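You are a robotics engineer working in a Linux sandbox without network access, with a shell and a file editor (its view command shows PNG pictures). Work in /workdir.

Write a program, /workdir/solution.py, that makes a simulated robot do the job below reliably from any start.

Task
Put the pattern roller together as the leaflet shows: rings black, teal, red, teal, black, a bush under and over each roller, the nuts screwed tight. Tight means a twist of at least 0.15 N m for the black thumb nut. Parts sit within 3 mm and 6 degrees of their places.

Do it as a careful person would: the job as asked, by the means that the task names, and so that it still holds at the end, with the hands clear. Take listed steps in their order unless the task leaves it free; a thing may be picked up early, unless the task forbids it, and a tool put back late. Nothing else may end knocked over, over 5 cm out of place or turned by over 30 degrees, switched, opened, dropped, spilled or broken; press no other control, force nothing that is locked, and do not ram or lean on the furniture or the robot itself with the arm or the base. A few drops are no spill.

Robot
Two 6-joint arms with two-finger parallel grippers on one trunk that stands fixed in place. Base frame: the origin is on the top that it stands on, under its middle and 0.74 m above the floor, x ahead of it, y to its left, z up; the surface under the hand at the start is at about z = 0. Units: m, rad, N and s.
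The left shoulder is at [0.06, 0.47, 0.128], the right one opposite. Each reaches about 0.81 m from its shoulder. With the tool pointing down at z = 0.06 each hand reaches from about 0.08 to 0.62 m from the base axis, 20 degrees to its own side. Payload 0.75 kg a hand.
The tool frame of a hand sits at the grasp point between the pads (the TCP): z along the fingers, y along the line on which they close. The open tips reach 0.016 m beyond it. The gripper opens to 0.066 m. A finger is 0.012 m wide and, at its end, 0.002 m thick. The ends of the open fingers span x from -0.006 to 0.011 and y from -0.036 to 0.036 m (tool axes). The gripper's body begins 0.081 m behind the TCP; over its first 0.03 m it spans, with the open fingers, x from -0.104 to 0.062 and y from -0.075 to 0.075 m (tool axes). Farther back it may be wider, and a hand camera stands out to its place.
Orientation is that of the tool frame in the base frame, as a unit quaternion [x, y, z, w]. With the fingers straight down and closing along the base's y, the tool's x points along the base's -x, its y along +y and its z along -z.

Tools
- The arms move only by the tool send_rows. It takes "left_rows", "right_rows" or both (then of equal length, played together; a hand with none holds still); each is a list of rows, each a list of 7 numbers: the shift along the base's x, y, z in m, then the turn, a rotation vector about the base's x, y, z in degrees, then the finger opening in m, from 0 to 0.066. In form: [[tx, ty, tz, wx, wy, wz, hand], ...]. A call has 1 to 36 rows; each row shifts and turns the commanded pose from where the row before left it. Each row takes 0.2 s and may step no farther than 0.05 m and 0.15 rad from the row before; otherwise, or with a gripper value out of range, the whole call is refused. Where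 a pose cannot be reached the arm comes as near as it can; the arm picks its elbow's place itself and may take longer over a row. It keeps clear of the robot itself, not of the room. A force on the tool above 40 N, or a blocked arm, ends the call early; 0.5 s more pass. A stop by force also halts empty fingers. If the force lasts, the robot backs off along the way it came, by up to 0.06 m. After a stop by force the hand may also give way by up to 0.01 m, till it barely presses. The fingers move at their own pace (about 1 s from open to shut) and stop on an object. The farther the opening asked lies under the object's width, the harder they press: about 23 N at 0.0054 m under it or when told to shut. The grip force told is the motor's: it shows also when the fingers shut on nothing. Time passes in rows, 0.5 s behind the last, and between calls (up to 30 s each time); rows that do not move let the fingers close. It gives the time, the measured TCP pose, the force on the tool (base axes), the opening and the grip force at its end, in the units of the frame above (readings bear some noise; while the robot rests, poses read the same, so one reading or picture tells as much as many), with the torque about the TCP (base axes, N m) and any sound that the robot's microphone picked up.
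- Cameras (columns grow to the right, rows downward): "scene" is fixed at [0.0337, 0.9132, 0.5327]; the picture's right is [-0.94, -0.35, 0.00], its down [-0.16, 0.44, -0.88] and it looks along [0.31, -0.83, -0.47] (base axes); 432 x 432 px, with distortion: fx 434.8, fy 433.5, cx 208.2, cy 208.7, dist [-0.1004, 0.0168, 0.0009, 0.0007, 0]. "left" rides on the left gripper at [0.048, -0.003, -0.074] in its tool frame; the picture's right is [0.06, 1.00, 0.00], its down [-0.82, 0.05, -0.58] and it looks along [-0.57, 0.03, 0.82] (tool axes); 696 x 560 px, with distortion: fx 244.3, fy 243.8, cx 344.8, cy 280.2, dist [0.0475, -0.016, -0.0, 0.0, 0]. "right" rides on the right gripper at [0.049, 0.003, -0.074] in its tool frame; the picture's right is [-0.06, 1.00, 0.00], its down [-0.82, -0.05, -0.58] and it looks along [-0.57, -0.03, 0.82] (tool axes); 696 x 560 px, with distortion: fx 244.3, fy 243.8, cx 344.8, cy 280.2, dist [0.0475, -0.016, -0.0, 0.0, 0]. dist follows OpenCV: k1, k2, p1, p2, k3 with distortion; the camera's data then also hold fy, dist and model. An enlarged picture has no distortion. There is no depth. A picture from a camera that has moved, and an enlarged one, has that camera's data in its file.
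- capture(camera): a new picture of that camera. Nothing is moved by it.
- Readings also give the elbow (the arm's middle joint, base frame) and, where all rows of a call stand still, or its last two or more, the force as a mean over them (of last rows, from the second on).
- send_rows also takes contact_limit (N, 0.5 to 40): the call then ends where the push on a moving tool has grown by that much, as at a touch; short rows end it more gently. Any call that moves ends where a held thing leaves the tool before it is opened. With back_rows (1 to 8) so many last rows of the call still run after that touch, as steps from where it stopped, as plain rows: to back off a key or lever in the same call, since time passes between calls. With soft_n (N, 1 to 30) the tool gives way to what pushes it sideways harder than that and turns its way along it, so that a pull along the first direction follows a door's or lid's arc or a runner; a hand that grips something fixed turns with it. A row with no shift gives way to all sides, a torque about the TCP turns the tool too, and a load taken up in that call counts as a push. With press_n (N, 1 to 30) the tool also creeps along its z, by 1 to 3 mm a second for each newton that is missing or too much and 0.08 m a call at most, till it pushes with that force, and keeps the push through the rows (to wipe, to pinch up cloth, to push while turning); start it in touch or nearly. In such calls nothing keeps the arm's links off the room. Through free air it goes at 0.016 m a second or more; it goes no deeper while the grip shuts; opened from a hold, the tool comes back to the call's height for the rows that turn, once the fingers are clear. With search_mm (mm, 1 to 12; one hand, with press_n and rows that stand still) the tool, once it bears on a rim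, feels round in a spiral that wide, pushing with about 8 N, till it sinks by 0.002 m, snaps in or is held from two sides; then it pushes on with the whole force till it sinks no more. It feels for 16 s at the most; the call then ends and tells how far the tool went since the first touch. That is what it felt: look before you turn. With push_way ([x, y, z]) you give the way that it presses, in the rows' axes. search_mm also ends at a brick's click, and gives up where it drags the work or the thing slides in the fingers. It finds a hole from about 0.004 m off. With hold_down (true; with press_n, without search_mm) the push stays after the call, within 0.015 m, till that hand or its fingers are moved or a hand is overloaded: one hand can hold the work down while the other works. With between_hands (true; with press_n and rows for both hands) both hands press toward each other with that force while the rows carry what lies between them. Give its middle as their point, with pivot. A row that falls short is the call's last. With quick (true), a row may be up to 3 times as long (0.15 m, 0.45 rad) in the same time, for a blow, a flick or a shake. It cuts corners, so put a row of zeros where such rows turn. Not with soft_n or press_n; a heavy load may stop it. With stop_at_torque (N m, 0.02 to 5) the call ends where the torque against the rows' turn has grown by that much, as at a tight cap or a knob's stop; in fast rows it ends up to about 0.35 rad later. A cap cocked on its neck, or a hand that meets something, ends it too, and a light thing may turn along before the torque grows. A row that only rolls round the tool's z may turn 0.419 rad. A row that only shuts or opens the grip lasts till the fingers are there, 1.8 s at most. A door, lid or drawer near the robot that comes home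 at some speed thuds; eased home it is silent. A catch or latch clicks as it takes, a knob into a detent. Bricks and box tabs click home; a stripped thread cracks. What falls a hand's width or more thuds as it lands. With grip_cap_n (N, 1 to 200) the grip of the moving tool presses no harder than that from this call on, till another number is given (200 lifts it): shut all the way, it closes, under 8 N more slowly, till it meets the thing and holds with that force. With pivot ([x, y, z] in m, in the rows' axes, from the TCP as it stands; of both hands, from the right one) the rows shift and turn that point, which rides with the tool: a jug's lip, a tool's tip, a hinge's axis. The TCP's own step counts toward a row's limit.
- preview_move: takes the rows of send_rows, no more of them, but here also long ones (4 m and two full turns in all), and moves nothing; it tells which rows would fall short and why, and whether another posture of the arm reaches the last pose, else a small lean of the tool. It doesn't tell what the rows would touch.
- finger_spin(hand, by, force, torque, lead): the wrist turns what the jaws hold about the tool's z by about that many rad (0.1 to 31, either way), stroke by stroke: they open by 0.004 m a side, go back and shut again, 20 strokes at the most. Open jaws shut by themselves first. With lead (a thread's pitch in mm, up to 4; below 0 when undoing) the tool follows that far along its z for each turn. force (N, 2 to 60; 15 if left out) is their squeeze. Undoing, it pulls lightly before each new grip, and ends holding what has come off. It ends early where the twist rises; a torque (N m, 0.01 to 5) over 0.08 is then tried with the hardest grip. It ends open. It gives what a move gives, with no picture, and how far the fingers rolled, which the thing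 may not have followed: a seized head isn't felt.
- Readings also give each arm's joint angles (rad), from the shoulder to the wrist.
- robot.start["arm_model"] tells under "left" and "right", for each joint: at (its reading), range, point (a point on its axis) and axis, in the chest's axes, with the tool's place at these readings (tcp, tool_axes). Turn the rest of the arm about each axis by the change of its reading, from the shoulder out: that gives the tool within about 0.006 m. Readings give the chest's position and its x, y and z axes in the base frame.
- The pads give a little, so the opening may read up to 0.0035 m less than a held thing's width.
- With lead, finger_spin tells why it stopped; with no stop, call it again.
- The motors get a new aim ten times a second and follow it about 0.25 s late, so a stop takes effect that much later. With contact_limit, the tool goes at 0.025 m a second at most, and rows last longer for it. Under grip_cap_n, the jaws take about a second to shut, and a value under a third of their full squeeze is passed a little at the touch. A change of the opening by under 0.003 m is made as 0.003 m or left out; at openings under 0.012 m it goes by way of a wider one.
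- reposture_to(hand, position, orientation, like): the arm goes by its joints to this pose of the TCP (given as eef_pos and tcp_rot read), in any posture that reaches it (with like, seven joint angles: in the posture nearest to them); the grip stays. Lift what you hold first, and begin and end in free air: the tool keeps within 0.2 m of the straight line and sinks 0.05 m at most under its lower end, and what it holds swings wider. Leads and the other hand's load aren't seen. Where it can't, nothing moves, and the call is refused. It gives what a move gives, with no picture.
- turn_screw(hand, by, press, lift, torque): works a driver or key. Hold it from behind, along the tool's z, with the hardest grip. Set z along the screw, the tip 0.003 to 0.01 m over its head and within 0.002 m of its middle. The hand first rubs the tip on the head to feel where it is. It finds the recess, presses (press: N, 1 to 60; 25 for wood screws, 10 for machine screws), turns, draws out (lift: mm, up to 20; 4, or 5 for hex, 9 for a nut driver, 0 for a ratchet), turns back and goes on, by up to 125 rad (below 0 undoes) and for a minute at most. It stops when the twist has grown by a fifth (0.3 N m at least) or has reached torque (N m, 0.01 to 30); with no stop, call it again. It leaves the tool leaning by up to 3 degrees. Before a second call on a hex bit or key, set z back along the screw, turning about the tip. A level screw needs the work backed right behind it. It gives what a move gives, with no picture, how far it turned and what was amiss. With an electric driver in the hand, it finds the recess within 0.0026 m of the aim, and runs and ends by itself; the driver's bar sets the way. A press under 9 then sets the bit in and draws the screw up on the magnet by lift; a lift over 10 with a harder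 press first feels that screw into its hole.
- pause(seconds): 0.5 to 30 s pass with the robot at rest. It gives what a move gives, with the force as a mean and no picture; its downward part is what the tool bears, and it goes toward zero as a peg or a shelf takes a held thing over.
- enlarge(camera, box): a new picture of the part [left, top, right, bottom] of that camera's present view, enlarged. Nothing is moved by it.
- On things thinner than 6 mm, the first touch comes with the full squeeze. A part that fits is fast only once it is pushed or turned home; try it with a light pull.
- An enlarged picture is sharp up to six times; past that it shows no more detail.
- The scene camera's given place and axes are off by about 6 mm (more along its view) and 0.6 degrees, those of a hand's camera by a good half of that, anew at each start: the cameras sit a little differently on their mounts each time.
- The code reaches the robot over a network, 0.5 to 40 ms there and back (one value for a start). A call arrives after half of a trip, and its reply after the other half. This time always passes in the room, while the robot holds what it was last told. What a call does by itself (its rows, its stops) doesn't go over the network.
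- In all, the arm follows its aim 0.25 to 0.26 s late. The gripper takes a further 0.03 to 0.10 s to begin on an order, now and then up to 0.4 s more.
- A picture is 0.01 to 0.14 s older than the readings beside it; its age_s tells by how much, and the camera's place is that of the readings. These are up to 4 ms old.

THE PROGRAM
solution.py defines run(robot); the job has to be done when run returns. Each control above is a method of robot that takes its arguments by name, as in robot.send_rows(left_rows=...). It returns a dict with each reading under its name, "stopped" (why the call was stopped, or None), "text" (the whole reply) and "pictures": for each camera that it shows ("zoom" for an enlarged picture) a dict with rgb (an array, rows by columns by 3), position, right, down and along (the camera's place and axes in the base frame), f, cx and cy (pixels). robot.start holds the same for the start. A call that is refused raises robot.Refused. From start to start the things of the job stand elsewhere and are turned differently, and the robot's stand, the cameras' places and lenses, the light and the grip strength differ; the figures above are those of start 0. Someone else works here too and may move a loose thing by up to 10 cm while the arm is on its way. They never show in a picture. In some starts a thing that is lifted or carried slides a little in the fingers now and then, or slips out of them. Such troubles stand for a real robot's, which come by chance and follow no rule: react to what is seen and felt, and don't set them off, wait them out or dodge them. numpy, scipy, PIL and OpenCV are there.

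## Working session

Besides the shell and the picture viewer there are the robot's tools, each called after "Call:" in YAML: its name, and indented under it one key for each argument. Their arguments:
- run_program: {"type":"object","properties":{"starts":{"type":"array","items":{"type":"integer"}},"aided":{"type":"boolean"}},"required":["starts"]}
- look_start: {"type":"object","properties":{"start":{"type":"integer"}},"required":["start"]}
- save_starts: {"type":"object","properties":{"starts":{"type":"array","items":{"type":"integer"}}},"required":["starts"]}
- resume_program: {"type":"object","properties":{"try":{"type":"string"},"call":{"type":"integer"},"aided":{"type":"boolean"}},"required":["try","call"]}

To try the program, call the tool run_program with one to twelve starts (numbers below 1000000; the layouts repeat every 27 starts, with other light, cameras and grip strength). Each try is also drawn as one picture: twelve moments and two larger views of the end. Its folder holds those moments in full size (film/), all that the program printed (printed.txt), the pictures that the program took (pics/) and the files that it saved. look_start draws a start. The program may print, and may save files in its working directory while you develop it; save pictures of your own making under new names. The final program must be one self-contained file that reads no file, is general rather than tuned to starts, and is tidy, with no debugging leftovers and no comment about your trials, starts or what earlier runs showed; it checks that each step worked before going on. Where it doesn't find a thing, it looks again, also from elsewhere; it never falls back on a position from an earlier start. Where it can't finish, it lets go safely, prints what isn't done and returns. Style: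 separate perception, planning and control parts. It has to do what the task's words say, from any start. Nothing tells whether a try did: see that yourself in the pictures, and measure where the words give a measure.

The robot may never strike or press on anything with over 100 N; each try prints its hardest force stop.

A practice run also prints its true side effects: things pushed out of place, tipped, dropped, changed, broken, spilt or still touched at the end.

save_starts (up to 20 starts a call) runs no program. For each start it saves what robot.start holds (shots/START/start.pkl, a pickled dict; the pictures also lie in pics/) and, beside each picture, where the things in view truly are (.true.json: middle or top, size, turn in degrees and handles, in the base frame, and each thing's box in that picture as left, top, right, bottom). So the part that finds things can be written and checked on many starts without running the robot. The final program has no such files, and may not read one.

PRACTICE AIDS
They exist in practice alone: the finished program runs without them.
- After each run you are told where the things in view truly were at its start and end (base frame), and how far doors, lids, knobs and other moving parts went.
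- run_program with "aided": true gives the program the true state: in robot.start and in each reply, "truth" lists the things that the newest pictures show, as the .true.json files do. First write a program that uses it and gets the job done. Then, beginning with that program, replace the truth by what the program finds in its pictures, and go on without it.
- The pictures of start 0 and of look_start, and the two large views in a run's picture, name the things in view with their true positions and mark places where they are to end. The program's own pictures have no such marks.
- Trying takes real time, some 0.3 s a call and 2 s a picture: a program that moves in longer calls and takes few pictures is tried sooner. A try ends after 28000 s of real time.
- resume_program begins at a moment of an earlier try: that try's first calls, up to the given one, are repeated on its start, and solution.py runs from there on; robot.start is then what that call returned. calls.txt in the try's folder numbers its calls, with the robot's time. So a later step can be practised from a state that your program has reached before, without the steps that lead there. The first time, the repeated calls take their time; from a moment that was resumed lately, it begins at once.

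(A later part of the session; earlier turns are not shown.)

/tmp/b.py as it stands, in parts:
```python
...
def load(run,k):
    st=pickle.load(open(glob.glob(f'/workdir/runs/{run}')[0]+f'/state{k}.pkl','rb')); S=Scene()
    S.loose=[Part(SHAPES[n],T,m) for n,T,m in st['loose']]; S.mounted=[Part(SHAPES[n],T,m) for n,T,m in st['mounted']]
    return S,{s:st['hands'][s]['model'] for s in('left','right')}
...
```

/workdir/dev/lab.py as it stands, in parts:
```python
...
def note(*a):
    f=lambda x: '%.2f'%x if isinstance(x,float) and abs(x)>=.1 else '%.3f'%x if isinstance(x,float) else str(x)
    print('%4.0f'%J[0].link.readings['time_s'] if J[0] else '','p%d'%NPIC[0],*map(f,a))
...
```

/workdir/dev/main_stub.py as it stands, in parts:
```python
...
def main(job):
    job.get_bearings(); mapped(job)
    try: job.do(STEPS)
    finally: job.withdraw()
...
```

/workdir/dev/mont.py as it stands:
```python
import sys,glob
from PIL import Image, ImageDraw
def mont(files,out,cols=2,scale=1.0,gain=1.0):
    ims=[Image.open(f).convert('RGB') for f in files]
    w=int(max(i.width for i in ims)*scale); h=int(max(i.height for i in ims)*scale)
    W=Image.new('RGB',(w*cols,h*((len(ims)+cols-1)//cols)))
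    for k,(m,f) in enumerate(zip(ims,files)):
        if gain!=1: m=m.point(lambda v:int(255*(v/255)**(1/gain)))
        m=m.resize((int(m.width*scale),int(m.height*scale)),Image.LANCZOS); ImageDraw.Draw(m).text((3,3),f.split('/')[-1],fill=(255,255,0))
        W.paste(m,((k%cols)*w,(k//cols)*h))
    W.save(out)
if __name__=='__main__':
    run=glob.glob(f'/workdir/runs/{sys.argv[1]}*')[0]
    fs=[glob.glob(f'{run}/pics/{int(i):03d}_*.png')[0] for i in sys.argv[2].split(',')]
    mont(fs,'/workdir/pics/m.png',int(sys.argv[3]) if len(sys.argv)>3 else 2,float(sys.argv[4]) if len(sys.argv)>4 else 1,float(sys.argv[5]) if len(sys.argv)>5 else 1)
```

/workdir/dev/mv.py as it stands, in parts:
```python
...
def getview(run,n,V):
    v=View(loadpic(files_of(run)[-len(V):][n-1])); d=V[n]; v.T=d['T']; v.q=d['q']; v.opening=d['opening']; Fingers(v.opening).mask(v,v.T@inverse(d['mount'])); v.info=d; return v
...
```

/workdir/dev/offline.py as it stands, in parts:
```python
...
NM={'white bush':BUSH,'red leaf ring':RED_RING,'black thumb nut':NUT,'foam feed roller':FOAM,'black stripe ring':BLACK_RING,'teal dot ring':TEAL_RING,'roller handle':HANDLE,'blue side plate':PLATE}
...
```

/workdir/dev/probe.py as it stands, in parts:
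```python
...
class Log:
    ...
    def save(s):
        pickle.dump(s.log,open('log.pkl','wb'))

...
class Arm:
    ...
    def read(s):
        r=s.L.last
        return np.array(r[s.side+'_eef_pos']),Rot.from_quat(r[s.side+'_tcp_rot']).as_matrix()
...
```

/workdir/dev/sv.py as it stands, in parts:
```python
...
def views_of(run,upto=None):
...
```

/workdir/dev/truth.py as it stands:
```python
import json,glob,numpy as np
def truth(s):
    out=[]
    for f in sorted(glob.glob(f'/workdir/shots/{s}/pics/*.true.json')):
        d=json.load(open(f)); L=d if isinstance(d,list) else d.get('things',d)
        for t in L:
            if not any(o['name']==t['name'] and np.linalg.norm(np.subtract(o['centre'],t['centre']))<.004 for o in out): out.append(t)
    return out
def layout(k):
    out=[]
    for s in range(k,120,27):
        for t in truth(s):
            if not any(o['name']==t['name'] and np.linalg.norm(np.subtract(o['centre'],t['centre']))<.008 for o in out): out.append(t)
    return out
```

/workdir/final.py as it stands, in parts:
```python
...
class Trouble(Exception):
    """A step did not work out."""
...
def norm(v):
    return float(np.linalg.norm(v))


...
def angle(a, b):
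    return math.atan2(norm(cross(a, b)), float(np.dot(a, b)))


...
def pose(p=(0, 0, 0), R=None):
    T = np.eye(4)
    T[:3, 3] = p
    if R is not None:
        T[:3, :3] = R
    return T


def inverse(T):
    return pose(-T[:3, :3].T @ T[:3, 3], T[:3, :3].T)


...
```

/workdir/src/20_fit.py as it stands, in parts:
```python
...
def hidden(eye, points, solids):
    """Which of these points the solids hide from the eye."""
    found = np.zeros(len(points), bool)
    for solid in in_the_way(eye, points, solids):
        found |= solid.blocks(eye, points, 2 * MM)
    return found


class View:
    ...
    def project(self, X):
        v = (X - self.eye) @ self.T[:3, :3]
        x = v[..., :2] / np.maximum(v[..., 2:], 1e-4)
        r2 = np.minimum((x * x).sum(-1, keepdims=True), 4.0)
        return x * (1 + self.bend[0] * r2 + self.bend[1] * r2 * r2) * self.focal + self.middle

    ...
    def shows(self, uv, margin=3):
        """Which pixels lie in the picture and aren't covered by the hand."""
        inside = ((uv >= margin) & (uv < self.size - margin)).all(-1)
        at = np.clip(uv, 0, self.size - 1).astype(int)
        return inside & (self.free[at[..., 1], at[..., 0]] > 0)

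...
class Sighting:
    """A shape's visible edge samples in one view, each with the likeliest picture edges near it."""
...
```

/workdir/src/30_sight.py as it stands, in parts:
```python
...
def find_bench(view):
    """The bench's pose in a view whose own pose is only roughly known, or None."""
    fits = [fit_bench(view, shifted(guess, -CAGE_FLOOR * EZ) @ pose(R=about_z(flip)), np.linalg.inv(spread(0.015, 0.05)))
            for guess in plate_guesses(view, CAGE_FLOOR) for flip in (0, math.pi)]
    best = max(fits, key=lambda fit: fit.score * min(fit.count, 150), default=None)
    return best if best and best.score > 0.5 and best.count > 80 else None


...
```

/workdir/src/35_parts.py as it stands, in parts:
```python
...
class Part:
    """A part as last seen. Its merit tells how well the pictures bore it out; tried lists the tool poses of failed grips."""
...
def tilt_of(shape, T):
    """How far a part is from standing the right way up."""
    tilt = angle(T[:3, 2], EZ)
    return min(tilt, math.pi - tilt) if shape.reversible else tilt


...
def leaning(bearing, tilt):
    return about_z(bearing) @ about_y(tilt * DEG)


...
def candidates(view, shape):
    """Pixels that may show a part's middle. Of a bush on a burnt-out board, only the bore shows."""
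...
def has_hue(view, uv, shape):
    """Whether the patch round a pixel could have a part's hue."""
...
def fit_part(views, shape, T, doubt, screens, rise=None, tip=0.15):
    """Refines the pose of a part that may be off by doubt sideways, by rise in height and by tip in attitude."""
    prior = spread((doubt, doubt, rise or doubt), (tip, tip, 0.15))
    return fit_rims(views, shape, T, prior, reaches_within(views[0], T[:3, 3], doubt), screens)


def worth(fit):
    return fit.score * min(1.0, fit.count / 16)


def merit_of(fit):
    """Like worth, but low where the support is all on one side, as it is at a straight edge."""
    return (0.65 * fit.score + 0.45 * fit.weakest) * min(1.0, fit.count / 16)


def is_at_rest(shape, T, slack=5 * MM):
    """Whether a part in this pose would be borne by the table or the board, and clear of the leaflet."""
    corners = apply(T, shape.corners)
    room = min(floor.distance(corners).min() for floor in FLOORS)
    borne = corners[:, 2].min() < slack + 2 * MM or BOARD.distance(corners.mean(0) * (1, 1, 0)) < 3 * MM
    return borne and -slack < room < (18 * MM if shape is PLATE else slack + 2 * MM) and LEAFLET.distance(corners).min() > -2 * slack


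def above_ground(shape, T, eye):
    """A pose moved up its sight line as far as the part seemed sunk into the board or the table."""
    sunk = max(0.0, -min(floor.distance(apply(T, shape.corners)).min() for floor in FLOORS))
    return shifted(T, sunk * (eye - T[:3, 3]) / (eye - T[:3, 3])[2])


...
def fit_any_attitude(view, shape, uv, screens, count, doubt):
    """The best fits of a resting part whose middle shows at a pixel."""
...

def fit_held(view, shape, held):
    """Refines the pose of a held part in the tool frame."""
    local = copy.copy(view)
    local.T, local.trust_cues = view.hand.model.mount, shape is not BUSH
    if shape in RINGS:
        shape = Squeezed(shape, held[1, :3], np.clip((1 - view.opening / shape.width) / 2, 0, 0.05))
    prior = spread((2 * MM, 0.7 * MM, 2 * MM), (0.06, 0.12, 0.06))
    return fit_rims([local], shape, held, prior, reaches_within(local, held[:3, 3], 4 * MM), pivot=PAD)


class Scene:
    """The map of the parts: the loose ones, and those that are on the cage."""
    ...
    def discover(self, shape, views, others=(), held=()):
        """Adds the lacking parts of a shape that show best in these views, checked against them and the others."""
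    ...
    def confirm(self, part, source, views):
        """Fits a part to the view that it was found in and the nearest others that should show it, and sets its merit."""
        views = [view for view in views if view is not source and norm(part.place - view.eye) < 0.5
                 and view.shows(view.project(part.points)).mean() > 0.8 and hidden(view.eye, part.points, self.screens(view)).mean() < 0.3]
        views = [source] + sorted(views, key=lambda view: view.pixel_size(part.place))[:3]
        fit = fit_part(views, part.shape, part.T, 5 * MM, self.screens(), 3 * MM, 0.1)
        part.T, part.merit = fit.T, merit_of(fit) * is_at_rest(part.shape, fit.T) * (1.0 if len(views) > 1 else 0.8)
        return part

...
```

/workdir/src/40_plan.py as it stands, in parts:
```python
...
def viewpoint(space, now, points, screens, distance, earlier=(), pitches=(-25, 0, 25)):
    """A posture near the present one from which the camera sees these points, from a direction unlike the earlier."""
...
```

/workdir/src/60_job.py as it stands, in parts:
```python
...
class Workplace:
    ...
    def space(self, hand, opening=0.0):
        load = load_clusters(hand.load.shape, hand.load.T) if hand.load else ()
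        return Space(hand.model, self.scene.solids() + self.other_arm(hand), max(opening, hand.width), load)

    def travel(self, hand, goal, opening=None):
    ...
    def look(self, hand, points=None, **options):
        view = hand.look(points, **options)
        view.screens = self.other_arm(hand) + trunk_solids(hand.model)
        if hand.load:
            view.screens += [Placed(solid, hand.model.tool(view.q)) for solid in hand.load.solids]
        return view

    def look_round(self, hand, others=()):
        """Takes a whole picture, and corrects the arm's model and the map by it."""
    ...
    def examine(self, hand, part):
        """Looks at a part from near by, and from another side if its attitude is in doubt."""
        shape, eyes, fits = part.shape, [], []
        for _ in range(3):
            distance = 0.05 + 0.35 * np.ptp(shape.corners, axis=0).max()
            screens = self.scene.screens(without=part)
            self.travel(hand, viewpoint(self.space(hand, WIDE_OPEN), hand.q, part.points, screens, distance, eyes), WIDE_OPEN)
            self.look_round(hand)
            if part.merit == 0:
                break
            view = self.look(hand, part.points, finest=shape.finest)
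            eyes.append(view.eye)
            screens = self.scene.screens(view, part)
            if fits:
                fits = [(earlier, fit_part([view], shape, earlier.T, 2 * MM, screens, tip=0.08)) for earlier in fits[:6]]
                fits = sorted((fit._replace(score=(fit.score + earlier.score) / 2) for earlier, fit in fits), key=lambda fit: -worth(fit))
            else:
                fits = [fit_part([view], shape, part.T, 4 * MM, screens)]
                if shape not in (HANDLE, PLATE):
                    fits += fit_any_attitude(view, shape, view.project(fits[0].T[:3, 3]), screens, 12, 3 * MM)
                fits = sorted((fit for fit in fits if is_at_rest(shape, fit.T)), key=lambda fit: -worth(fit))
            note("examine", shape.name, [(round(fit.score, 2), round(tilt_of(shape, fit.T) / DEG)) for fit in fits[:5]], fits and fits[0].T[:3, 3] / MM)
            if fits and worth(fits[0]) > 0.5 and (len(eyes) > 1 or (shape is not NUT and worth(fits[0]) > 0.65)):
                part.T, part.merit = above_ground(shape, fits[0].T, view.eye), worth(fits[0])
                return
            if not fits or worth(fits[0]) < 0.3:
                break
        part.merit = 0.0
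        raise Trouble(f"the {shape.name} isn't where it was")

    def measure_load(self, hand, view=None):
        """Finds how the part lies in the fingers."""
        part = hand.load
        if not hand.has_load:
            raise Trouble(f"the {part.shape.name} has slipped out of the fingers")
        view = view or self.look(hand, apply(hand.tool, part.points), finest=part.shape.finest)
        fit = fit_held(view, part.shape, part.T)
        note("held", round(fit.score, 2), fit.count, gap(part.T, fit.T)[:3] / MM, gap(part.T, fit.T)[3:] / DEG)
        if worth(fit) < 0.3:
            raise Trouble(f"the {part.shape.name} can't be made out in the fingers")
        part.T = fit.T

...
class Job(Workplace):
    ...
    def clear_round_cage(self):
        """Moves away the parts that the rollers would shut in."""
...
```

```bash
cd /workdir; cat > /tmp/h3.py <<'E'
import sys; sys.path.insert(0,'/workdir/dev')
from mv import *
ims=[]
for r in ('138','144','150','155','159'):
    run='/workdir/runs/029_start'+r; V,F=pickle.load(open(run+'/views.pkl','rb')); L=[l.split() for l in open(run+'/out.txt')]
    for i,w in enumerate(L):
        if len(w)>3 and w[2]=='before' and any(k[0]=='thumb nut' for k in F[int(w[1][1:])]):
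            n=int(w[1][1:]); v=getview(run,n,V); T=v.T@max((x for k,x in F[n].items() if k[0]=='thumb nut'),key=lambda x:x[0])[2]
            if tilt_of(NUT,T)>.3 or not V[n+1]['load']: continue
            T=pose(T[:3,3]); f=fit_part([v],NUT,T,2.5*MM,[],2*MM,tip=.12); tool=v.T@inverse(V[n]['mount']); rel=inverse(tool)@f.T
            v=getview(run,n+1,V); d=V[n+1]
            class H: pass
            v.hand=H(); v.hand.model=H(); v.hand.model.mount=d['mount']; g=fit_held(v,NUT,d['load'][1])
            print(r,n,'before %.2f z %.1f'%(f.score,f.T[2,3]*1e3),rel[:2,2]*57,'expected',d['load'][1][:3,3]*1e3,d['load'][1][:2,2]*57,'held %.2f'%g.score,g.T[:3,3]*1e3,g.T[:2,2]*57)
            if len(ims)<8:
                v.T=d['mount']; u=v.project(g.T[:3,3]).astype(int); gg=(255*np.clip(v.rgb/110,0,1)**.7).astype(np.uint8); c=lambda g: cv2.resize(np.pad(g,((90,90),(90,90),(0,0)))[u[1]+45:u[1]+135,u[0]+45:u[0]+135],(360,360),interpolation=cv2.INTER_CUBIC)
                im=c(gg); s=Sighting(v,NUT,g.T,3,())
                for w in s.uv: cv2.circle(im,tuple(np.round(((w-u+45+.5)*4-.5)*16).astype(int)),24,(255,0,255),-1,cv2.LINE_AA,4)
                ims.append(im)
Image.fromarray(np.vstack([np.hstack(ims[:4]),np.hstack(ims[4:])])).save('pics/m.png')
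E
python /tmp/h3.py
```

```text
138 109 before 0.71 z 27.1 [-6.2 -0.3] expected [1.2 0.  8.6] [-0.5 -0.1] held 0.78 [ 1.1  0.1 10.2] [-6.  -0.8]
138 126 before 0.79 z 27.6 [-14.7   0.1] expected [2.2 0.  5.7] [-9.8  0.4] held 0.83 [ 2.4 -0.   7.2] [-13.9   0.3]
138 134 before 0.64 z 26.1 [-5. -2.] expected [-0.6  0.   8.6] [0.2 0.1] held 0.72 [-1.4  0.  10.2] [-4.8 -1. ]
138 219 before 0.65 z 25.9 [-5.9 -1. ] expected [-0.4  0.   7.2] [ 0.1 -0.1] held 0.78 [-1.9  0.1  9.6] [-4.8 -1.8]
144 109 before 0.73 z 27.0 [-5.2  2.7] expected [-1.6  0.   8. ] [0.  0.2] held 0.76 [-2.7  0.1  9.7] [-4.1  1.6]
144 118 before 0.81 z 25.4 [-14.2   0.5] expected [2.6 0.  7.9] [-10.1   0.1] held 0.81 [ 0.7 -0.   9.7] [-14.1   0.5]
144 126 before 0.79 z 27.4 [-5.   2.7] expected [1.  0.  7.1] [-0.3 -0. ] held 0.83 [0.4 0.1 8.6] [-4.8  2. ]
144 135 before 0.77 z 25.4 [-15.5  -1. ] expected [1.  0.  8.2] [-9.7 -0. ] held 0.81 [ 0.2 -0.1  9.7] [-15.6  -0.4]
144 143 before 0.79 z 27.3 [-5.1  2.5] expected [-0.8  0.   7.1] [-0.   0.2] held 0.82 [-1.6  0.   8.7] [-4.7  1.7]
150 113 before 0.63 z 26.8 [-4.1  1. ] expected [1.5 0.  6.8] [-0.1  0.2] held 0.66 [1.4 0.2 8.6] [-3.9  1.1]
150 121 before 0.70 z 26.2 [-6.7  0.7] expected [0.1 0.  8.3] [ 0.2 -0.2] held 0.76 [-0.  -0.1 10.7] [-5.2  0.6]
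150 132 before 0.69 z 27.6 [-5.5 -4.4] expected [ 1.5  0.  11.8] [ 0.2 -0.5] held 0.82 [ 0.7  0.1 12.6] [-5.7 -2.6]
150 143 before 0.80 z 25.4 [-16.1   1.2] expected [1.6 0.  9. ] [-10.   -0.2] held 0.85 [ 1.3 -0.1 10.8] [-16.3   0.1]
150 151 before 0.72 z 27.4 [-4.1 -1.6] expected [1.9 0.  7.6] [ 0.1 -0.1] held 0.77 [0.4 0.1 9.2] [-4.7 -0.3]
155 111 before 0.79 z 26.3 [-6.4 -0.8] expected [-0.5  0.   8.4] [-0.1 -0.2] held 0.80 [-2.5 -0.  10.1] [-5.9 -0.7]
155 124 before 0.82 z 26.9 [16.4 -2.1] expected [3.3 0.  7.9] [9.8 0.1] held 0.83 [ 3.1 -0.1  8.7] [16.1 -0.8]
155 132 before 0.75 z 26.2 [-4.7 -2.5] expected [1.9 0.  6.9] [-0.1 -0. ] held 0.72 [ 1.5 -0.   9. ] [-6.3 -2.1]
155 143 before 0.70 z 27.0 [-4.2  0.2] expected [2.6 0.  6.8] [-0.1  0.2] held 0.73 [ 1.7 -0.1  8.4] [-5.   0.2]
155 151 before 0.69 z 26.3 [-4.5 -3.5] expected [1.  0.  6.7] [0.  0.4] held 0.79 [0.6 0.  9. ] [-4.2 -1.8]
159 112 before 0.81 z 27.6 [-6.4 -0.4] expected [0.1 0.  8.2] [-0.  0.] held 0.86 [-0.7  0.  10.4] [-5.5 -0.4]
159 123 before 0.62 z 13.6 [-9.1 -1.4] expected [2.2 0.  9.6] [-10.1   0.2] held 0.74 [ 1.8  0.  11.7] [-9.2 -0.9]
159 131 before 0.77 z 27.3 [-3.8 -1.4] expected [0.4 0.  7.5] [ 0.1 -0. ] held 0.70 [0.2 0.2 9.1] [-2.9  0.1]
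159 144 before 0.52 z 27.6 [-4.1 -0.2] expected [3.5 0.  5.2] [-0.4 -0.1] held 0.64 [3.  0.1 6.1] [-6.3  0.7]
159 152 before 0.77 z 27.7 [-2.9  0.3] expected [0.7 0.  5.2] [-0.5  0.1] held 0.73 [0.9 0.1 6.8] [-1.9 -0.3]
```

```bash
cd /workdir; cat > /tmp/h4.py <<'E'
import sys; sys.path.insert(0,'/workdir/dev')
from mv import *
ims=[]
for r,n in (('144',118),('144',143),('138',109),('144',125)):
    run='/workdir/runs/029_start'+r; V,F=pickle.load(open(run+'/views.pkl','rb'))
    v=getview(run,n,V); T=v.T@max((x for k,x in F[n].items() if k[0]=='thumb nut'),key=lambda x:x[0])[2]; T=pose(T[:3,3]); row=[]
    for tip in (.001,.12):
        g=fit_part([v],NUT,T,2.5*MM,[],2*MM,tip=tip); print(r,n,'%.2f'%g.score,g.T[:3,3]*1e3,tilt_of(NUT,g.T)/DEG,'view angle',angle(v.eye-T[:3,3],EZ)/DEG)
        u=v.project(g.T[:3,3]).astype(int); gg=(255*np.clip(v.rgb/110,0,1)**.7).astype(np.uint8); c=lambda g: cv2.resize(np.pad(g,((90,90),(90,90),(0,0)))[u[1]+40:u[1]+140,u[0]+40:u[0]+140],(400,400),interpolation=cv2.INTER_CUBIC)
        im=c(gg); s=Sighting(v,NUT,g.T,3,())
        for w in s.uv: cv2.circle(im,tuple(np.round(((w-u+50+.5)*4-.5)*16).astype(int)),24,(255,0,255),-1,cv2.LINE_AA,4)
        row.append(im)
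    ims.append(np.vstack(row))
Image.fromarray(np.hstack(ims)).save('pics/m.png')
E
python /tmp/h4.py
```

```text
144 118 0.80 [ -19.8 -327.9   25.4] 0.005100613465951651 view angle 35.77490801819167
144 118 0.81 [ -19.8 -327.9   25.4] 0.5804869741105245 view angle 35.77490801819167
144 143 0.78 [-119.6  -41.3   27.3] 0.00291937383578232 view angle 30.17019700680233
144 143 0.79 [-119.6  -41.3   27.3] 0.41065766205601967 view angle 30.17019700680233
138 109 0.71 [-132.4 -295.3   26.9] 0.002014267328547998 view angle 28.558412467613532
138 109 0.71 [-132.4 -295.3   27.1] 0.5795780217884715 view angle 28.558412467613532
144 125 0.85 [-117.3  -40.2   26.7] 0.003317138875079883 view angle 45.56595973200783
144 125 0.85 [-117.3  -40.2   26.8] 0.46344422708909744 view angle 45.56595973200783
```

```bash
cd /workdir; cat > /tmp/h5.py <<'E'
import sys; sys.path.insert(0,'/workdir/dev')
from mv import *
cases=[('138',n,(-50,90)) for n in (117,119,121,143,145,149,151,153,206,208,210)]+[('142',147,(-142,144)),('142',149,(-142,144)),('142',155,(-62,88)),('142',157,(-62,88)),('148',140,(-148,144)),('148',142,(-148,144)),('148',148,(75,90)),('148',150,(75,90))]
D=[]
for r,n,tr in cases:
    run='/workdir/runs/029_start'+r; V,F=pickle.load(open(run+'/views.pkl','rb')); v=getview(run,n,V); T=v.T@max((x for k,x in F[n].items() if k[0]=='thumb nut'),key=lambda x:x[0])[2]; D.append((v,T,leaning(tr[0]*DEG,tr[1])[:,2]))
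for count,doubt in ((12,3),(12,4),(12,6),(16,4),(16,6)):
    out=''; t=time.time()
    for v,T,ax in D:
        f=fit_any_attitude(v,NUT,v.project(T[:3,3]),[],count,doubt*MM)[0]; out+=' %.2f%s'%(f.score,' ' if angle(f.T[:3,2],ax)<.25 else '!')
    print(count,doubt,out,'%.1f'%((time.time()-t)/len(D)))
E
python /tmp/h5.py
```

```text
12 3  0.45! 0.83  0.56! 0.49! 0.86  0.41! 0.55! 0.49  0.48! 0.46! 0.81  0.75  0.54  0.69  0.77  0.68  0.72  0.83  0.82  0.2
12 4  0.42! 0.83  0.84  0.48! 0.86  0.48! 0.55! 0.52  0.45! 0.68  0.81  0.75  0.54  0.69  0.77  0.68  0.72  0.83  0.82  0.2
12 6  0.42! 0.83  0.84  0.82  0.86  0.83  0.82  0.49  0.51  0.49! 0.81  0.75  0.54  0.69  0.77  0.68  0.72  0.83  0.82  0.2
16 4  0.44! 0.83  0.84  0.42! 0.56! 0.41! 0.83  0.49! 0.51! 0.49! 0.81  0.76  0.55  0.69  0.77  0.67  0.72  0.83  0.82  0.2
16 6  0.48! 0.83  0.84  0.82  0.86  0.82  0.83  0.46! 0.55! 0.50! 0.81  0.76  0.55  0.69  0.77  0.67  0.72  0.83  0.82  0.2
```

```bash
cd /workdir; python - <<'E'
p='src/35_parts.py'; s=open(p).read()
s=s.replace('''def fit_held(''','''def likeliest_poses(views, shape, guesses, screens):
    """Fits of a resting part to the last view, from these guesses and from any attitude, scored by all the views."""
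    *earlier, view = views
    fits = [fit_part([view], shape, T, 2 * MM if earlier else 4 * MM, screens) for T in guesses]
    if shape not in (HANDLE, PLATE):
        fits += fit_any_attitude(view, shape, view.project(fits[0].T[:3, 3]), screens, 12, 6 * MM)[:4]
    scored = []
    for fit in fits:
        if is_at_rest(shape, fit.T):
            scores = [fit.score] + [fit_part([other], shape, fit.T, 2 * MM, screens, tip=0.04).score for other in earlier]
            scored.append(fit._replace(score=float(np.mean(scores))))
    return sorted(scored, key=lambda fit: -worth(fit))


def fit_held(''')
open(p,'w').write(s)
p='src/60_job.py'; s=open(p).read()
a=s.index('        shape, eyes, fits = part.shape, [], []'); b=s.index('    def measure_load(')
s=s[:a]+'''        shape, views, guesses = part.shape, [], [part.T]
        distance = 0.05 + 0.35 * np.ptp(shape.corners, axis=0).max()
        for _ in range(3):
            screens, eyes = self.scene.screens(without=part), [view.eye for view in views]
            self.travel(hand, viewpoint(self.space(hand, WIDE_OPEN), hand.q, part.points, screens, distance, eyes), WIDE_OPEN)
            self.look_round(hand)
            if part.merit == 0:
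                break
            views.append(self.look(hand, part.points, finest=shape.finest))
            fits = likeliest_poses(views, shape, guesses, self.scene.screens(views[-1], part))
            note("examine", shape.name, [(round(fit.score, 2), round(tilt_of(shape, fit.T) / DEG)) for fit in fits[:5]], fits and fits[0].T[:3, 3] / MM)
            if not fits or worth(fits[0]) < 0.3:
                break
            if worth(fits[0]) > (1.0 if shape is NUT else 0.65, 0.56, 0.48)[len(views) - 1]:
                part.T, part.merit = above_ground(shape, fits[0].T, views[-1].eye), worth(fits[0])
                return
            guesses = [fit.T for fit in fits[:3]]
        part.merit = 0.0
        raise Trouble(f"the {shape.name} isn't where it was")

'''+s[b:]
open(p,'w').write(s)
E
cat dev/sv.py; time python dev/sv.py 029
```

```text
"sv.py RUN.. : replays the survey offline and compares it with the truth"
import sys; sys.path.insert(0,'/workdir/dev')
from mv import *
from offline import NM
from truth import layout
class H: pass
def true_parts(start):
    k=start%27; off=np.array([.344,.026,0]) if k==8 else np.array([.33,.04,0])
    return [(NM[t['name']],np.array(t['centre'])-off,t['tilt']) for t in layout(k) if t['name'] in NM]
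def middle(p): return apply(p.T,(0,-.061,0)) if p.shape is HANDLE else p.place
def views_of(run,upto=None):
    V,F=pickle.load(open(run+'/views.pkl','rb')); st=pickle.load(open(sorted(glob.glob(run+'/state0.pkl')+glob.glob(run+'/state_end.pkl'))[0],'rb'))
    last=max(int(l.split()[1][1:]) for l in open(run+'/out.txt') if 'mapped' in l or '== white bush end' in l and int(l.split()[0])<160)
    cache=run+'/reg.pkl'; R=pickle.load(open(cache,'rb')) if os.path.exists(cache) else {}
    hs={}
    for s in('left','right'): hs[s]=H(); hs[s].model=st['hands'][s]['model']; hs[s].side=s
    park=lambda h:h.model.chain.solve(pose((0.25,math.copysign(0.44,h.model.chain.shoulder[1]),0.28),DOWN))
    out=[]
    for n in upto or range(1,last+1):
        v=View(loadpic(files_of(run)[-len(V):][n-1])); d=V[n]; v.hand=hs[d['side']]; v.q=d['q']; v.opening=d['opening']; v.n=n; v.T=v.hand.model.camera(v.q); Fingers(v.opening).mask(v,v.hand.model.tool(v.q))
        if n not in R: m=v.hand.model; v.hand.model=copy.deepcopy(m); R[n]=v.T if register(v) else None; R[n]=v.T if R[n] is not None else None; v.hand.model=m
        if R[n] is None: continue
        v.T=R[n]; o=hs['left' if d['side']=='right' else 'right']; v.screens=arm_solids(o.model,park(o))+trunk_solids(v.hand.model); out.append(v)
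    pickle.dump(R,open(cache,'wb')); return out
def judge(parts,start):
    s=''; used=set(); bad=[]
    for sh,c,tl in true_parts(start):
        if sh.reversible: tl=min(tl,180-tl)
        c2=[p for p in parts if p.shape is sh and id(p) not in used and norm(middle(p)-c)<.03]
        if not c2: s+=' MISS %s%s t%.0f;'%(sh.name.split()[0],(c*1e3).round(),tl); continue
        p=min(c2,key=lambda p:norm(middle(p)-c)); used.add(id(p)); e=norm(middle(p)-c); t=tilt_of(sh,p.T)/DEG
        if e>(.008 if sh is HANDLE else .0055) or abs(t-tl)>14 or p.merit<.55: s+=' off %s%s %.0fmm t%.0f/%.0f m%.2f;'%(sh.name.split()[0],(c*1e3).round(),e*1e3,t,tl,p.merit)
    for p in parts:
        if id(p) not in used: s+=' PH %s%s m%.2f;'%(p.shape.name.split()[0],(p.place*1e3).round(),p.merit); bad.append(p)
    return s.replace('. ',' ').replace('.]',']').replace('  ',' '),bad
def one(run):
    start=int(run.split('start')[-1]); views=views_of(run); S=Scene(); t=time.process_time()
    S.lacking=lambda *a:1
    for sh in KIT: S.discover(sh,views)
    s,bad=judge(S.loose,start); crops=[]
    for p in bad:
        v=min((v for v in views if v.shows(v.project(p.place),12)),key=lambda v:norm(v.eye-p.place)); u=v.project(p.place); r=max(30,.9*np.ptp(p.shape.corners,axis=0).max()/v.pixel_size(p.place))
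        im=Image.fromarray(draw(v,p.shape,p.T)).crop((u[0]-r,u[1]-r,u[0]+r,u[1]+r)).resize((150,150)); crops.append(im)
    return '%d(%d) %.0fs%s'%(start,start%27,time.process_time()-t,s),crops
if __name__=='__main__':
    from multiprocessing import Pool
    runs=[d for r in sys.argv[1:] for d in sorted(glob.glob(f'/workdir/runs/{r}*'))]; C=[]
    for s,c in Pool(2).imap(one,runs): print(s,flush=True); C+=c
    if C:
        M=Image.new('RGB',(150*8,150*((len(C)+7)//8)))
        for i,c in enumerate(C): M.paste(c,(150*(i%8),150*(i//8)))
        M.save('/workdir/pics/ph.png')multiprocessing.pool.RemoteTraceback: 
"""
Traceback (most recent call last):
  File "/workdir/dev/sv.py", line 37, in one
    start=int(run.split('start')[-1]); views=views_of(run); S=Scene(); t=time.process_time()
                                             ~~~~~~~~^^^^^
  File "/workdir/dev/sv.py", line 13, in views_of
    last=max(int(l.split()[1][1:]) for l in open(run+'/out.txt') if 'mapped' in l or '== white bush end' in l and int(l.split()[0])<160)
  File "/workdir/dev/sv.py", line 13, in <genexpr>
    last=max(int(l.split()[1][1:]) for l in open(run+'/out.txt') if 'mapped' in l or '== white bush end' in l and int(l.split()[0])<160)
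             ~~~^^^^^^^^^^^^^^^^^^
ValueError: invalid literal for int() with base 10: 'apped(job)'
"""

The above exception was the direct cause of the following exception:

Traceback (most recent call last):
  File "/workdir/dev/sv.py", line 48, in <module>
    for s,c in Pool(2).imap(one,runs): print(s,flush=True); C+=c
               ~~~~~~~~~~~~^^^^^^^^^^
ValueError: invalid literal for int() with base 10: 'apped(job)'

real	0m0.460s
user	0m0.404s
sys	0m0.064s
```

```bash
cd /workdir; sed -i "s/if 'mapped' in l or '== white bush end'/if 'mapped' in l and 'job' not in l or '== white bush end'/" dev/sv.py; time python dev/sv.py 029_start138 029_start139 029_start14 029_start15; ls runs | tail -60 | tr '\n' ' '; cat > /tmp/fb.py <<'E'
import sys; sys.path.insert(0,'/workdir/dev')
from mv import *
run='/workdir/runs/029_start136'; V,F=pickle.load(open(run+'/views.pkl','rb'))
for n in V:
    v=getview(run,n,V); b=find_bench(v); print(n,b and (round(b.score,2),b.count,b.T[:3,3]*1e3))
E
python /tmp/fb.py
```

```text
138(3) 38s off thumb[-201 -187  12] 4mm t5/90 m0.64; PH white[196 313 14] m0.54;
139(4) 40s off white[ 11 141 19] 9mm t90/0 m0.47; off white[ 28 365 19] 9mm t77/0 m0.49; off white[121 287 19] 9mm t80/0 m0.52; off white[ 88 226 19] 7mm t76/0 m0.50;
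142(7) 40s off thumb[ 226 -318  10] 4mm t6/144 m0.75; PH thumb[-143 106  24] m0.45;
143(8) 39s MISS teal[-32 223 23] t0;
144(9) 41s
148(13) 38s PH thumb[309 537 12] m0.47;
150(15) 35s
155(20) 37s
159(24) 36s
003_start1 004_start8 005_start0 006_start22 007_start2 007_start20 007_start23 008_start25 011_start2 012_start2 013_start2 014_start2 015_start2 016_start2 017_start2 018_start2 019_start2 020_start2 021_start2 022_start2 023_start2 024_start2 025_start2 026_start2 027_start2 028_start108 028_start109 028_start111 028_start115 028_start116 028_start117 029_start136 029_start138 029_start139 029_start142 029_start143 029_start144 029_start148 029_start150 029_start155 029_start159 030_start2 1 (0.68, 243, array([334.6,  35. ,  -0.9]))
2 (0.72, 272, array([333.9,  35.2,   0.4]))
3 (0.76, 253, array([334.3,  36.2,  -2.2]))
4 None
real	3m13.687s
user	5m49.129s
sys	0m0.685s
```

```bash
cd /workdir; head -12 runs/029_start143/out.txt | cut -c1-200; grep -n "teal" runs/029_start143/out.txt | cut -c1-160; cat > /tmp/t.py <<'E'
import sys; sys.path.insert(0,'/workdir/dev')
from sv import *
views=views_of('/workdir/runs/029_start143'); c=np.array([-.032,.223,.023]); ims=[]
for v in views:
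    u=v.project(c)
    if v.shows(u,10) and norm(v.eye-c)<.4:
        cs=[w for w in candidates(v,TEAL_RING) if norm(w-u)<40]; print(v.n,u,cs,[has_hue(v,w,TEAL_RING) for w in cs],round(fit_part([v],TEAL_RING,pose(c),4*MM,[]).score,2))
        u=u.astype(int); ims.append(np.pad(v.rgb,((100,100),(100,100),(0,0)))[u[1]:u[1]+200,u[0]:u[0]+200])
Image.fromarray(np.hstack(ims[:7])).save('pics/m.png')
E
python /tmp/t.py
```

```text
   foam roller (144,-235,65 t0 m0.79)
   red ring (-98,20,31 t0 m0.75)
   teal ring (-144,193,23 t0 m0.74)
   side plate (126,-0,28 t5 m0.85)
   handle (-168,-176,58 t21 m0.67)
   black ring (62,133,19 t0 m0.73) (-129,341,21 t1 m0.71)
   white bush (71,248,18 t1 m0.74) (29,384,20 t2 m0.73) (79,-40,18 t1 m0.71) (126,370,20 t2 m0.70)
   thumb nut (22,-361,25 t2 m0.97) (177,-353,26 t3 m0.88) (-44,-429,26 t5 m0.84)
  85 p19 == white bush end rod
  85 p19 step 0 call 44 cpu 38
 118 p21 examine white bush [(0.87, 0), (0.87, 0), (0.21, 76), (0.2, 78), (0.16, 85)] [ 71.2 247.   19.9]
 118 p21 plan left 0.34 [-0.6  0.  -0.8] 0.035 0.022
3:   teal ring (-144,193,23 t0 m0.74)
59: 250 p42 == teal ring end rod
61: 255 p44 examine teal ring [(0.9, 0), (0.9, 0), (0.9, 0), (0.9, 0), (0.03, 89)] [-144.   192.8   22.2]
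97: 359 p56 == teal ring end rod
99: 363 p58 examine teal ring [(0.76, 0), (0.47, 0), (0.08, 87), (0.07, 87), (0.06, 89)] [-32.1 224.2  22.7]
1 [438.1 124.9] [array([441.4, 122.8])] [True] 0.76
2 [428.1 125. ] [array([431.2, 122.1])] [True] 0.8
3 [418.1 205. ] [array([420.2, 205.4])] [True] 0.73
5 [448.4 229.6] [array([451.4, 224.4])] [True] 0.69
6 [188.7 236.5] [array([184.6, 230.7])] [True] 0.7
9 [425.2 206.9] [array([427.1, 207.1])] [True] 0.72
10 [284.1 243. ] [array([287.9, 242.9])] [True] 0.72
```

```bash
cd /workdir; cat > /tmp/t.py <<'E'
import sys; sys.path.insert(0,'/workdir/dev')
from sv import *
views=views_of('/workdir/runs/029_start143'); c=np.array([-.032,.223,.023]); S=Scene()
for sh in (FOAM,RED_RING): S.discover(sh,views)
for v in views:
    u=v.project(c)
    for w in candidates(v,TEAL_RING):
        if norm(w-u)<40:
            fits=fit_any_attitude(v,TEAL_RING,w,S.screens(v),4,4*MM); print(v.n,hidden(v.eye,c[None],S.screens(v)),[(round(merit_of(f),2),round(f.score,2),round(f.weakest,2),f.T[:3,3]*1e3,round(tilt_of(TEAL_RING,f.T)/DEG)) for f in fits[:2]])
            if fits: p=S.confirm(Part(TEAL_RING,fits[0].T),v,views); print('   ',p.merit,p.place*1e3,[round(s.distance(p.place)*1e3) for s in S.screens(views[0])])
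E
python /tmp/t.py
```

```text
1 [False] [(np.float64(0.71), 0.74, np.float64(0.51), array([-32.1, 224.8,  20.1]), 4), (np.float64(0.12), 0.14, np.float64(0.05), array([-37.3, 218.6,  41.2]), 88)]
    0.0 [-31.9 225.2  18.9] [233, 135, 275, 172, 225, 220, 263, 309, 468, 188, 707, 780, 686, 646, 689, 666, 352, 372, 261, 221]
2 [False] [(np.float64(0.79), 0.79, np.float64(0.61), array([-31.9, 224.8,  19.8]), 4), (np.float64(0.14), 0.15, np.float64(0.1), array([-37.1, 223.3,  41.1]), 89)]
    0.0 [-31.9 225.2  18.9] [233, 135, 275, 172, 225, 220, 263, 309, 468, 188, 707, 780, 686, 646, 689, 666, 352, 372, 261, 221]
3 [False] [(np.float64(0.67), 0.72, np.float64(0.45), array([-31.6, 224.2,  21.1]), 3), (np.float64(0.17), 0.22, np.float64(0.07), array([-35.1, 220.1,  41.5]), 89)]
    0.0 [-31.9 225.2  19. ] [233, 135, 275, 172, 225, 220, 263, 309, 468, 188, 707, 779, 686, 646, 689, 666, 352, 372, 261, 221]
5 [False] [(np.float64(0.16), 0.23, np.float64(0.03), array([-32.5, 216.6,  22.3]), 2), (np.float64(0.14), 0.19, np.float64(0.04), array([-25.7, 213.8,  41.4]), 86)]
    0.262378259249499 [-32.1 222.   20.9] [233, 132, 272, 169, 221, 216, 259, 306, 465, 185, 704, 776, 683, 643, 685, 663, 350, 370, 263, 223]
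6 [False] [(np.float64(0.17), 0.24, np.float64(0.02), array([-39.7, 219.9,  22.2]), 3), (np.float64(0.17), 0.2, np.float64(0.1), array([-44.3, 227.7,  41.5]), 90)]
    0.11819587467255578 [-39.9 220.7  22. ] [241, 131, 271, 169, 221, 216, 259, 305, 467, 182, 700, 774, 680, 640, 684, 661, 343, 363, 258, 218]
8 [False] [(np.float64(0.37), 0.43, np.float64(0.2), array([-49.1, 219.7,  41.3]), 90), (np.float64(0.16), 0.18, np.float64(0.09), array([-54. , 217.2,  41. ]), 88)]
    0.09524222376784935 [-49.4 218.7  41.6] [253, 129, 270, 169, 220, 205, 249, 296, 469, 177, 694, 761, 675, 635, 673, 652, 334, 354, 253, 214]
9 [False] [(np.float64(0.64), 0.71, np.float64(0.39), array([-31.4, 224.2,  21.2]), 2), (np.float64(0.18), 0.18, np.float64(0.13), array([-29. , 220.7,  41. ]), 88)]
    0.0 [-31.9 225.2  19. ] [233, 135, 275, 172, 225, 220, 263, 309, 468, 188, 707, 780, 686, 646, 689, 666, 352, 372, 261, 221]
10 [False] [(np.float64(0.69), 0.69, np.float64(0.53), array([-32.7, 223.3,  21.7]), 2), (np.float64(0.14), 0.16, np.float64(0.09), array([-36.4, 231.4,  41.2]), 83)]
    0.0 [-31.9 225.   19.4] [233, 135, 275, 172, 224, 219, 263, 309, 468, 188, 707, 779, 686, 646, 688, 666, 352, 372, 261, 221]
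14 [False] [(np.float64(0.74), 0.74, np.float64(0.59), array([-32.5, 224.7,  21.2]), 2), (np.float64(0.37), 0.4, np.float64(0.25), array([-32.2, 197.9,  42.3]), 78)]
    0.0 [-31.9 225.   19.3] [233, 135, 275, 172, 224, 219, 263, 309, 468, 188, 707, 779, 686, 646, 688, 666, 352, 372, 261, 221]
```

```bash
cd /workdir; python - <<'E'
import sys; sys.path.insert(0,'/workdir/dev')
from truth import layout
from offline import NM
for k in (0,8):
    print(k); [print('  ',t) for t in layout(k) if t['name'] not in NM or 'plate' in t['name']]
E
```

```text
0
   {'name': 'blue side plate', 'centre': [0.455, 0.04, 0.029], 'size': [0.146, 0.04, 0.005], 'yaw': -90.0, 'tilt': 0, 'foot_top_z': [0.026, 0.031], 'box': [191, 232, 284, 257]}
   {'name': 'roller cage', 'centre': [0.33, 0.04, 0.094], 'size': [0.146, 0.04, 0.148], 'yaw': -90.0, 'tilt': 0, 'foot_top_z': [0.02, 0.168], 'box': [94, 144, 276, 210]}
   {'name': 'cork block', 'centre': [0.35, -0.49, 0.014], 'size': [0.075, 0.045, 0.028], 'yaw': 0.0, 'tilt': 0, 'foot_top_z': [0.0, 0.028]}
8
   {'name': 'blue side plate', 'centre': [0.469, 0.026, 0.029], 'size': [0.146, 0.04, 0.005], 'yaw': -90.0, 'tilt': 0, 'foot_top_z': [0.026, 0.031], 'box': [194, 250, 291, 273]}
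   {'name': 'roller cage', 'centre': [0.344, 0.026, 0.094], 'size': [0.146, 0.04, 0.148], 'yaw': -90.0, 'tilt': 0, 'foot_top_z': [0.02, 0.168], 'box': [69, 157, 279, 234]}
```

```bash
cd /workdir; sed -i 's/merit_of(fit) \* is_at_rest(part.shape, fit.T) \*/merit_of(fit) * is_at_rest(part.shape, fit.T, 8 * MM) */' src/35_parts.py; grep -n "is_at_rest(part" src/35_parts.py; sed -i 's/    try: job.do(STEPS)/    try: job.clear_round_cage(); job.do(STEPS)/' dev/main_stub.py; cp dev/main_stub.py solution.py; cat solution.py
python dev/build.py
```

```text
270:        part.T, part.merit = fit.T, merit_of(fit) * is_at_rest(part.shape, fit.T, 8 * MM) * (1.0 if len(views) > 1 else 0.8)
import sys; sys.path.insert(0,'/workdir/dev')
from lab import *
def main(job):
    job.get_bearings(); mapped(job)
    try: job.clear_round_cage(); job.do(STEPS)
    finally: job.withdraw()
run=lab(main)
unused local off line 2128 : off = hand.settle(shifted(T, seat.hover * EZ), 0.5 * MM, point=apply(part.T, -part.shape.h
unused local twist line 2204 : twist = hand.roll(WRIST_END, 0.25)
unused local off line 2230 : off = hand.settle(shifted(T, ABOVE_NUT), 1.2 * MM)
lines 2316 longest 147
```

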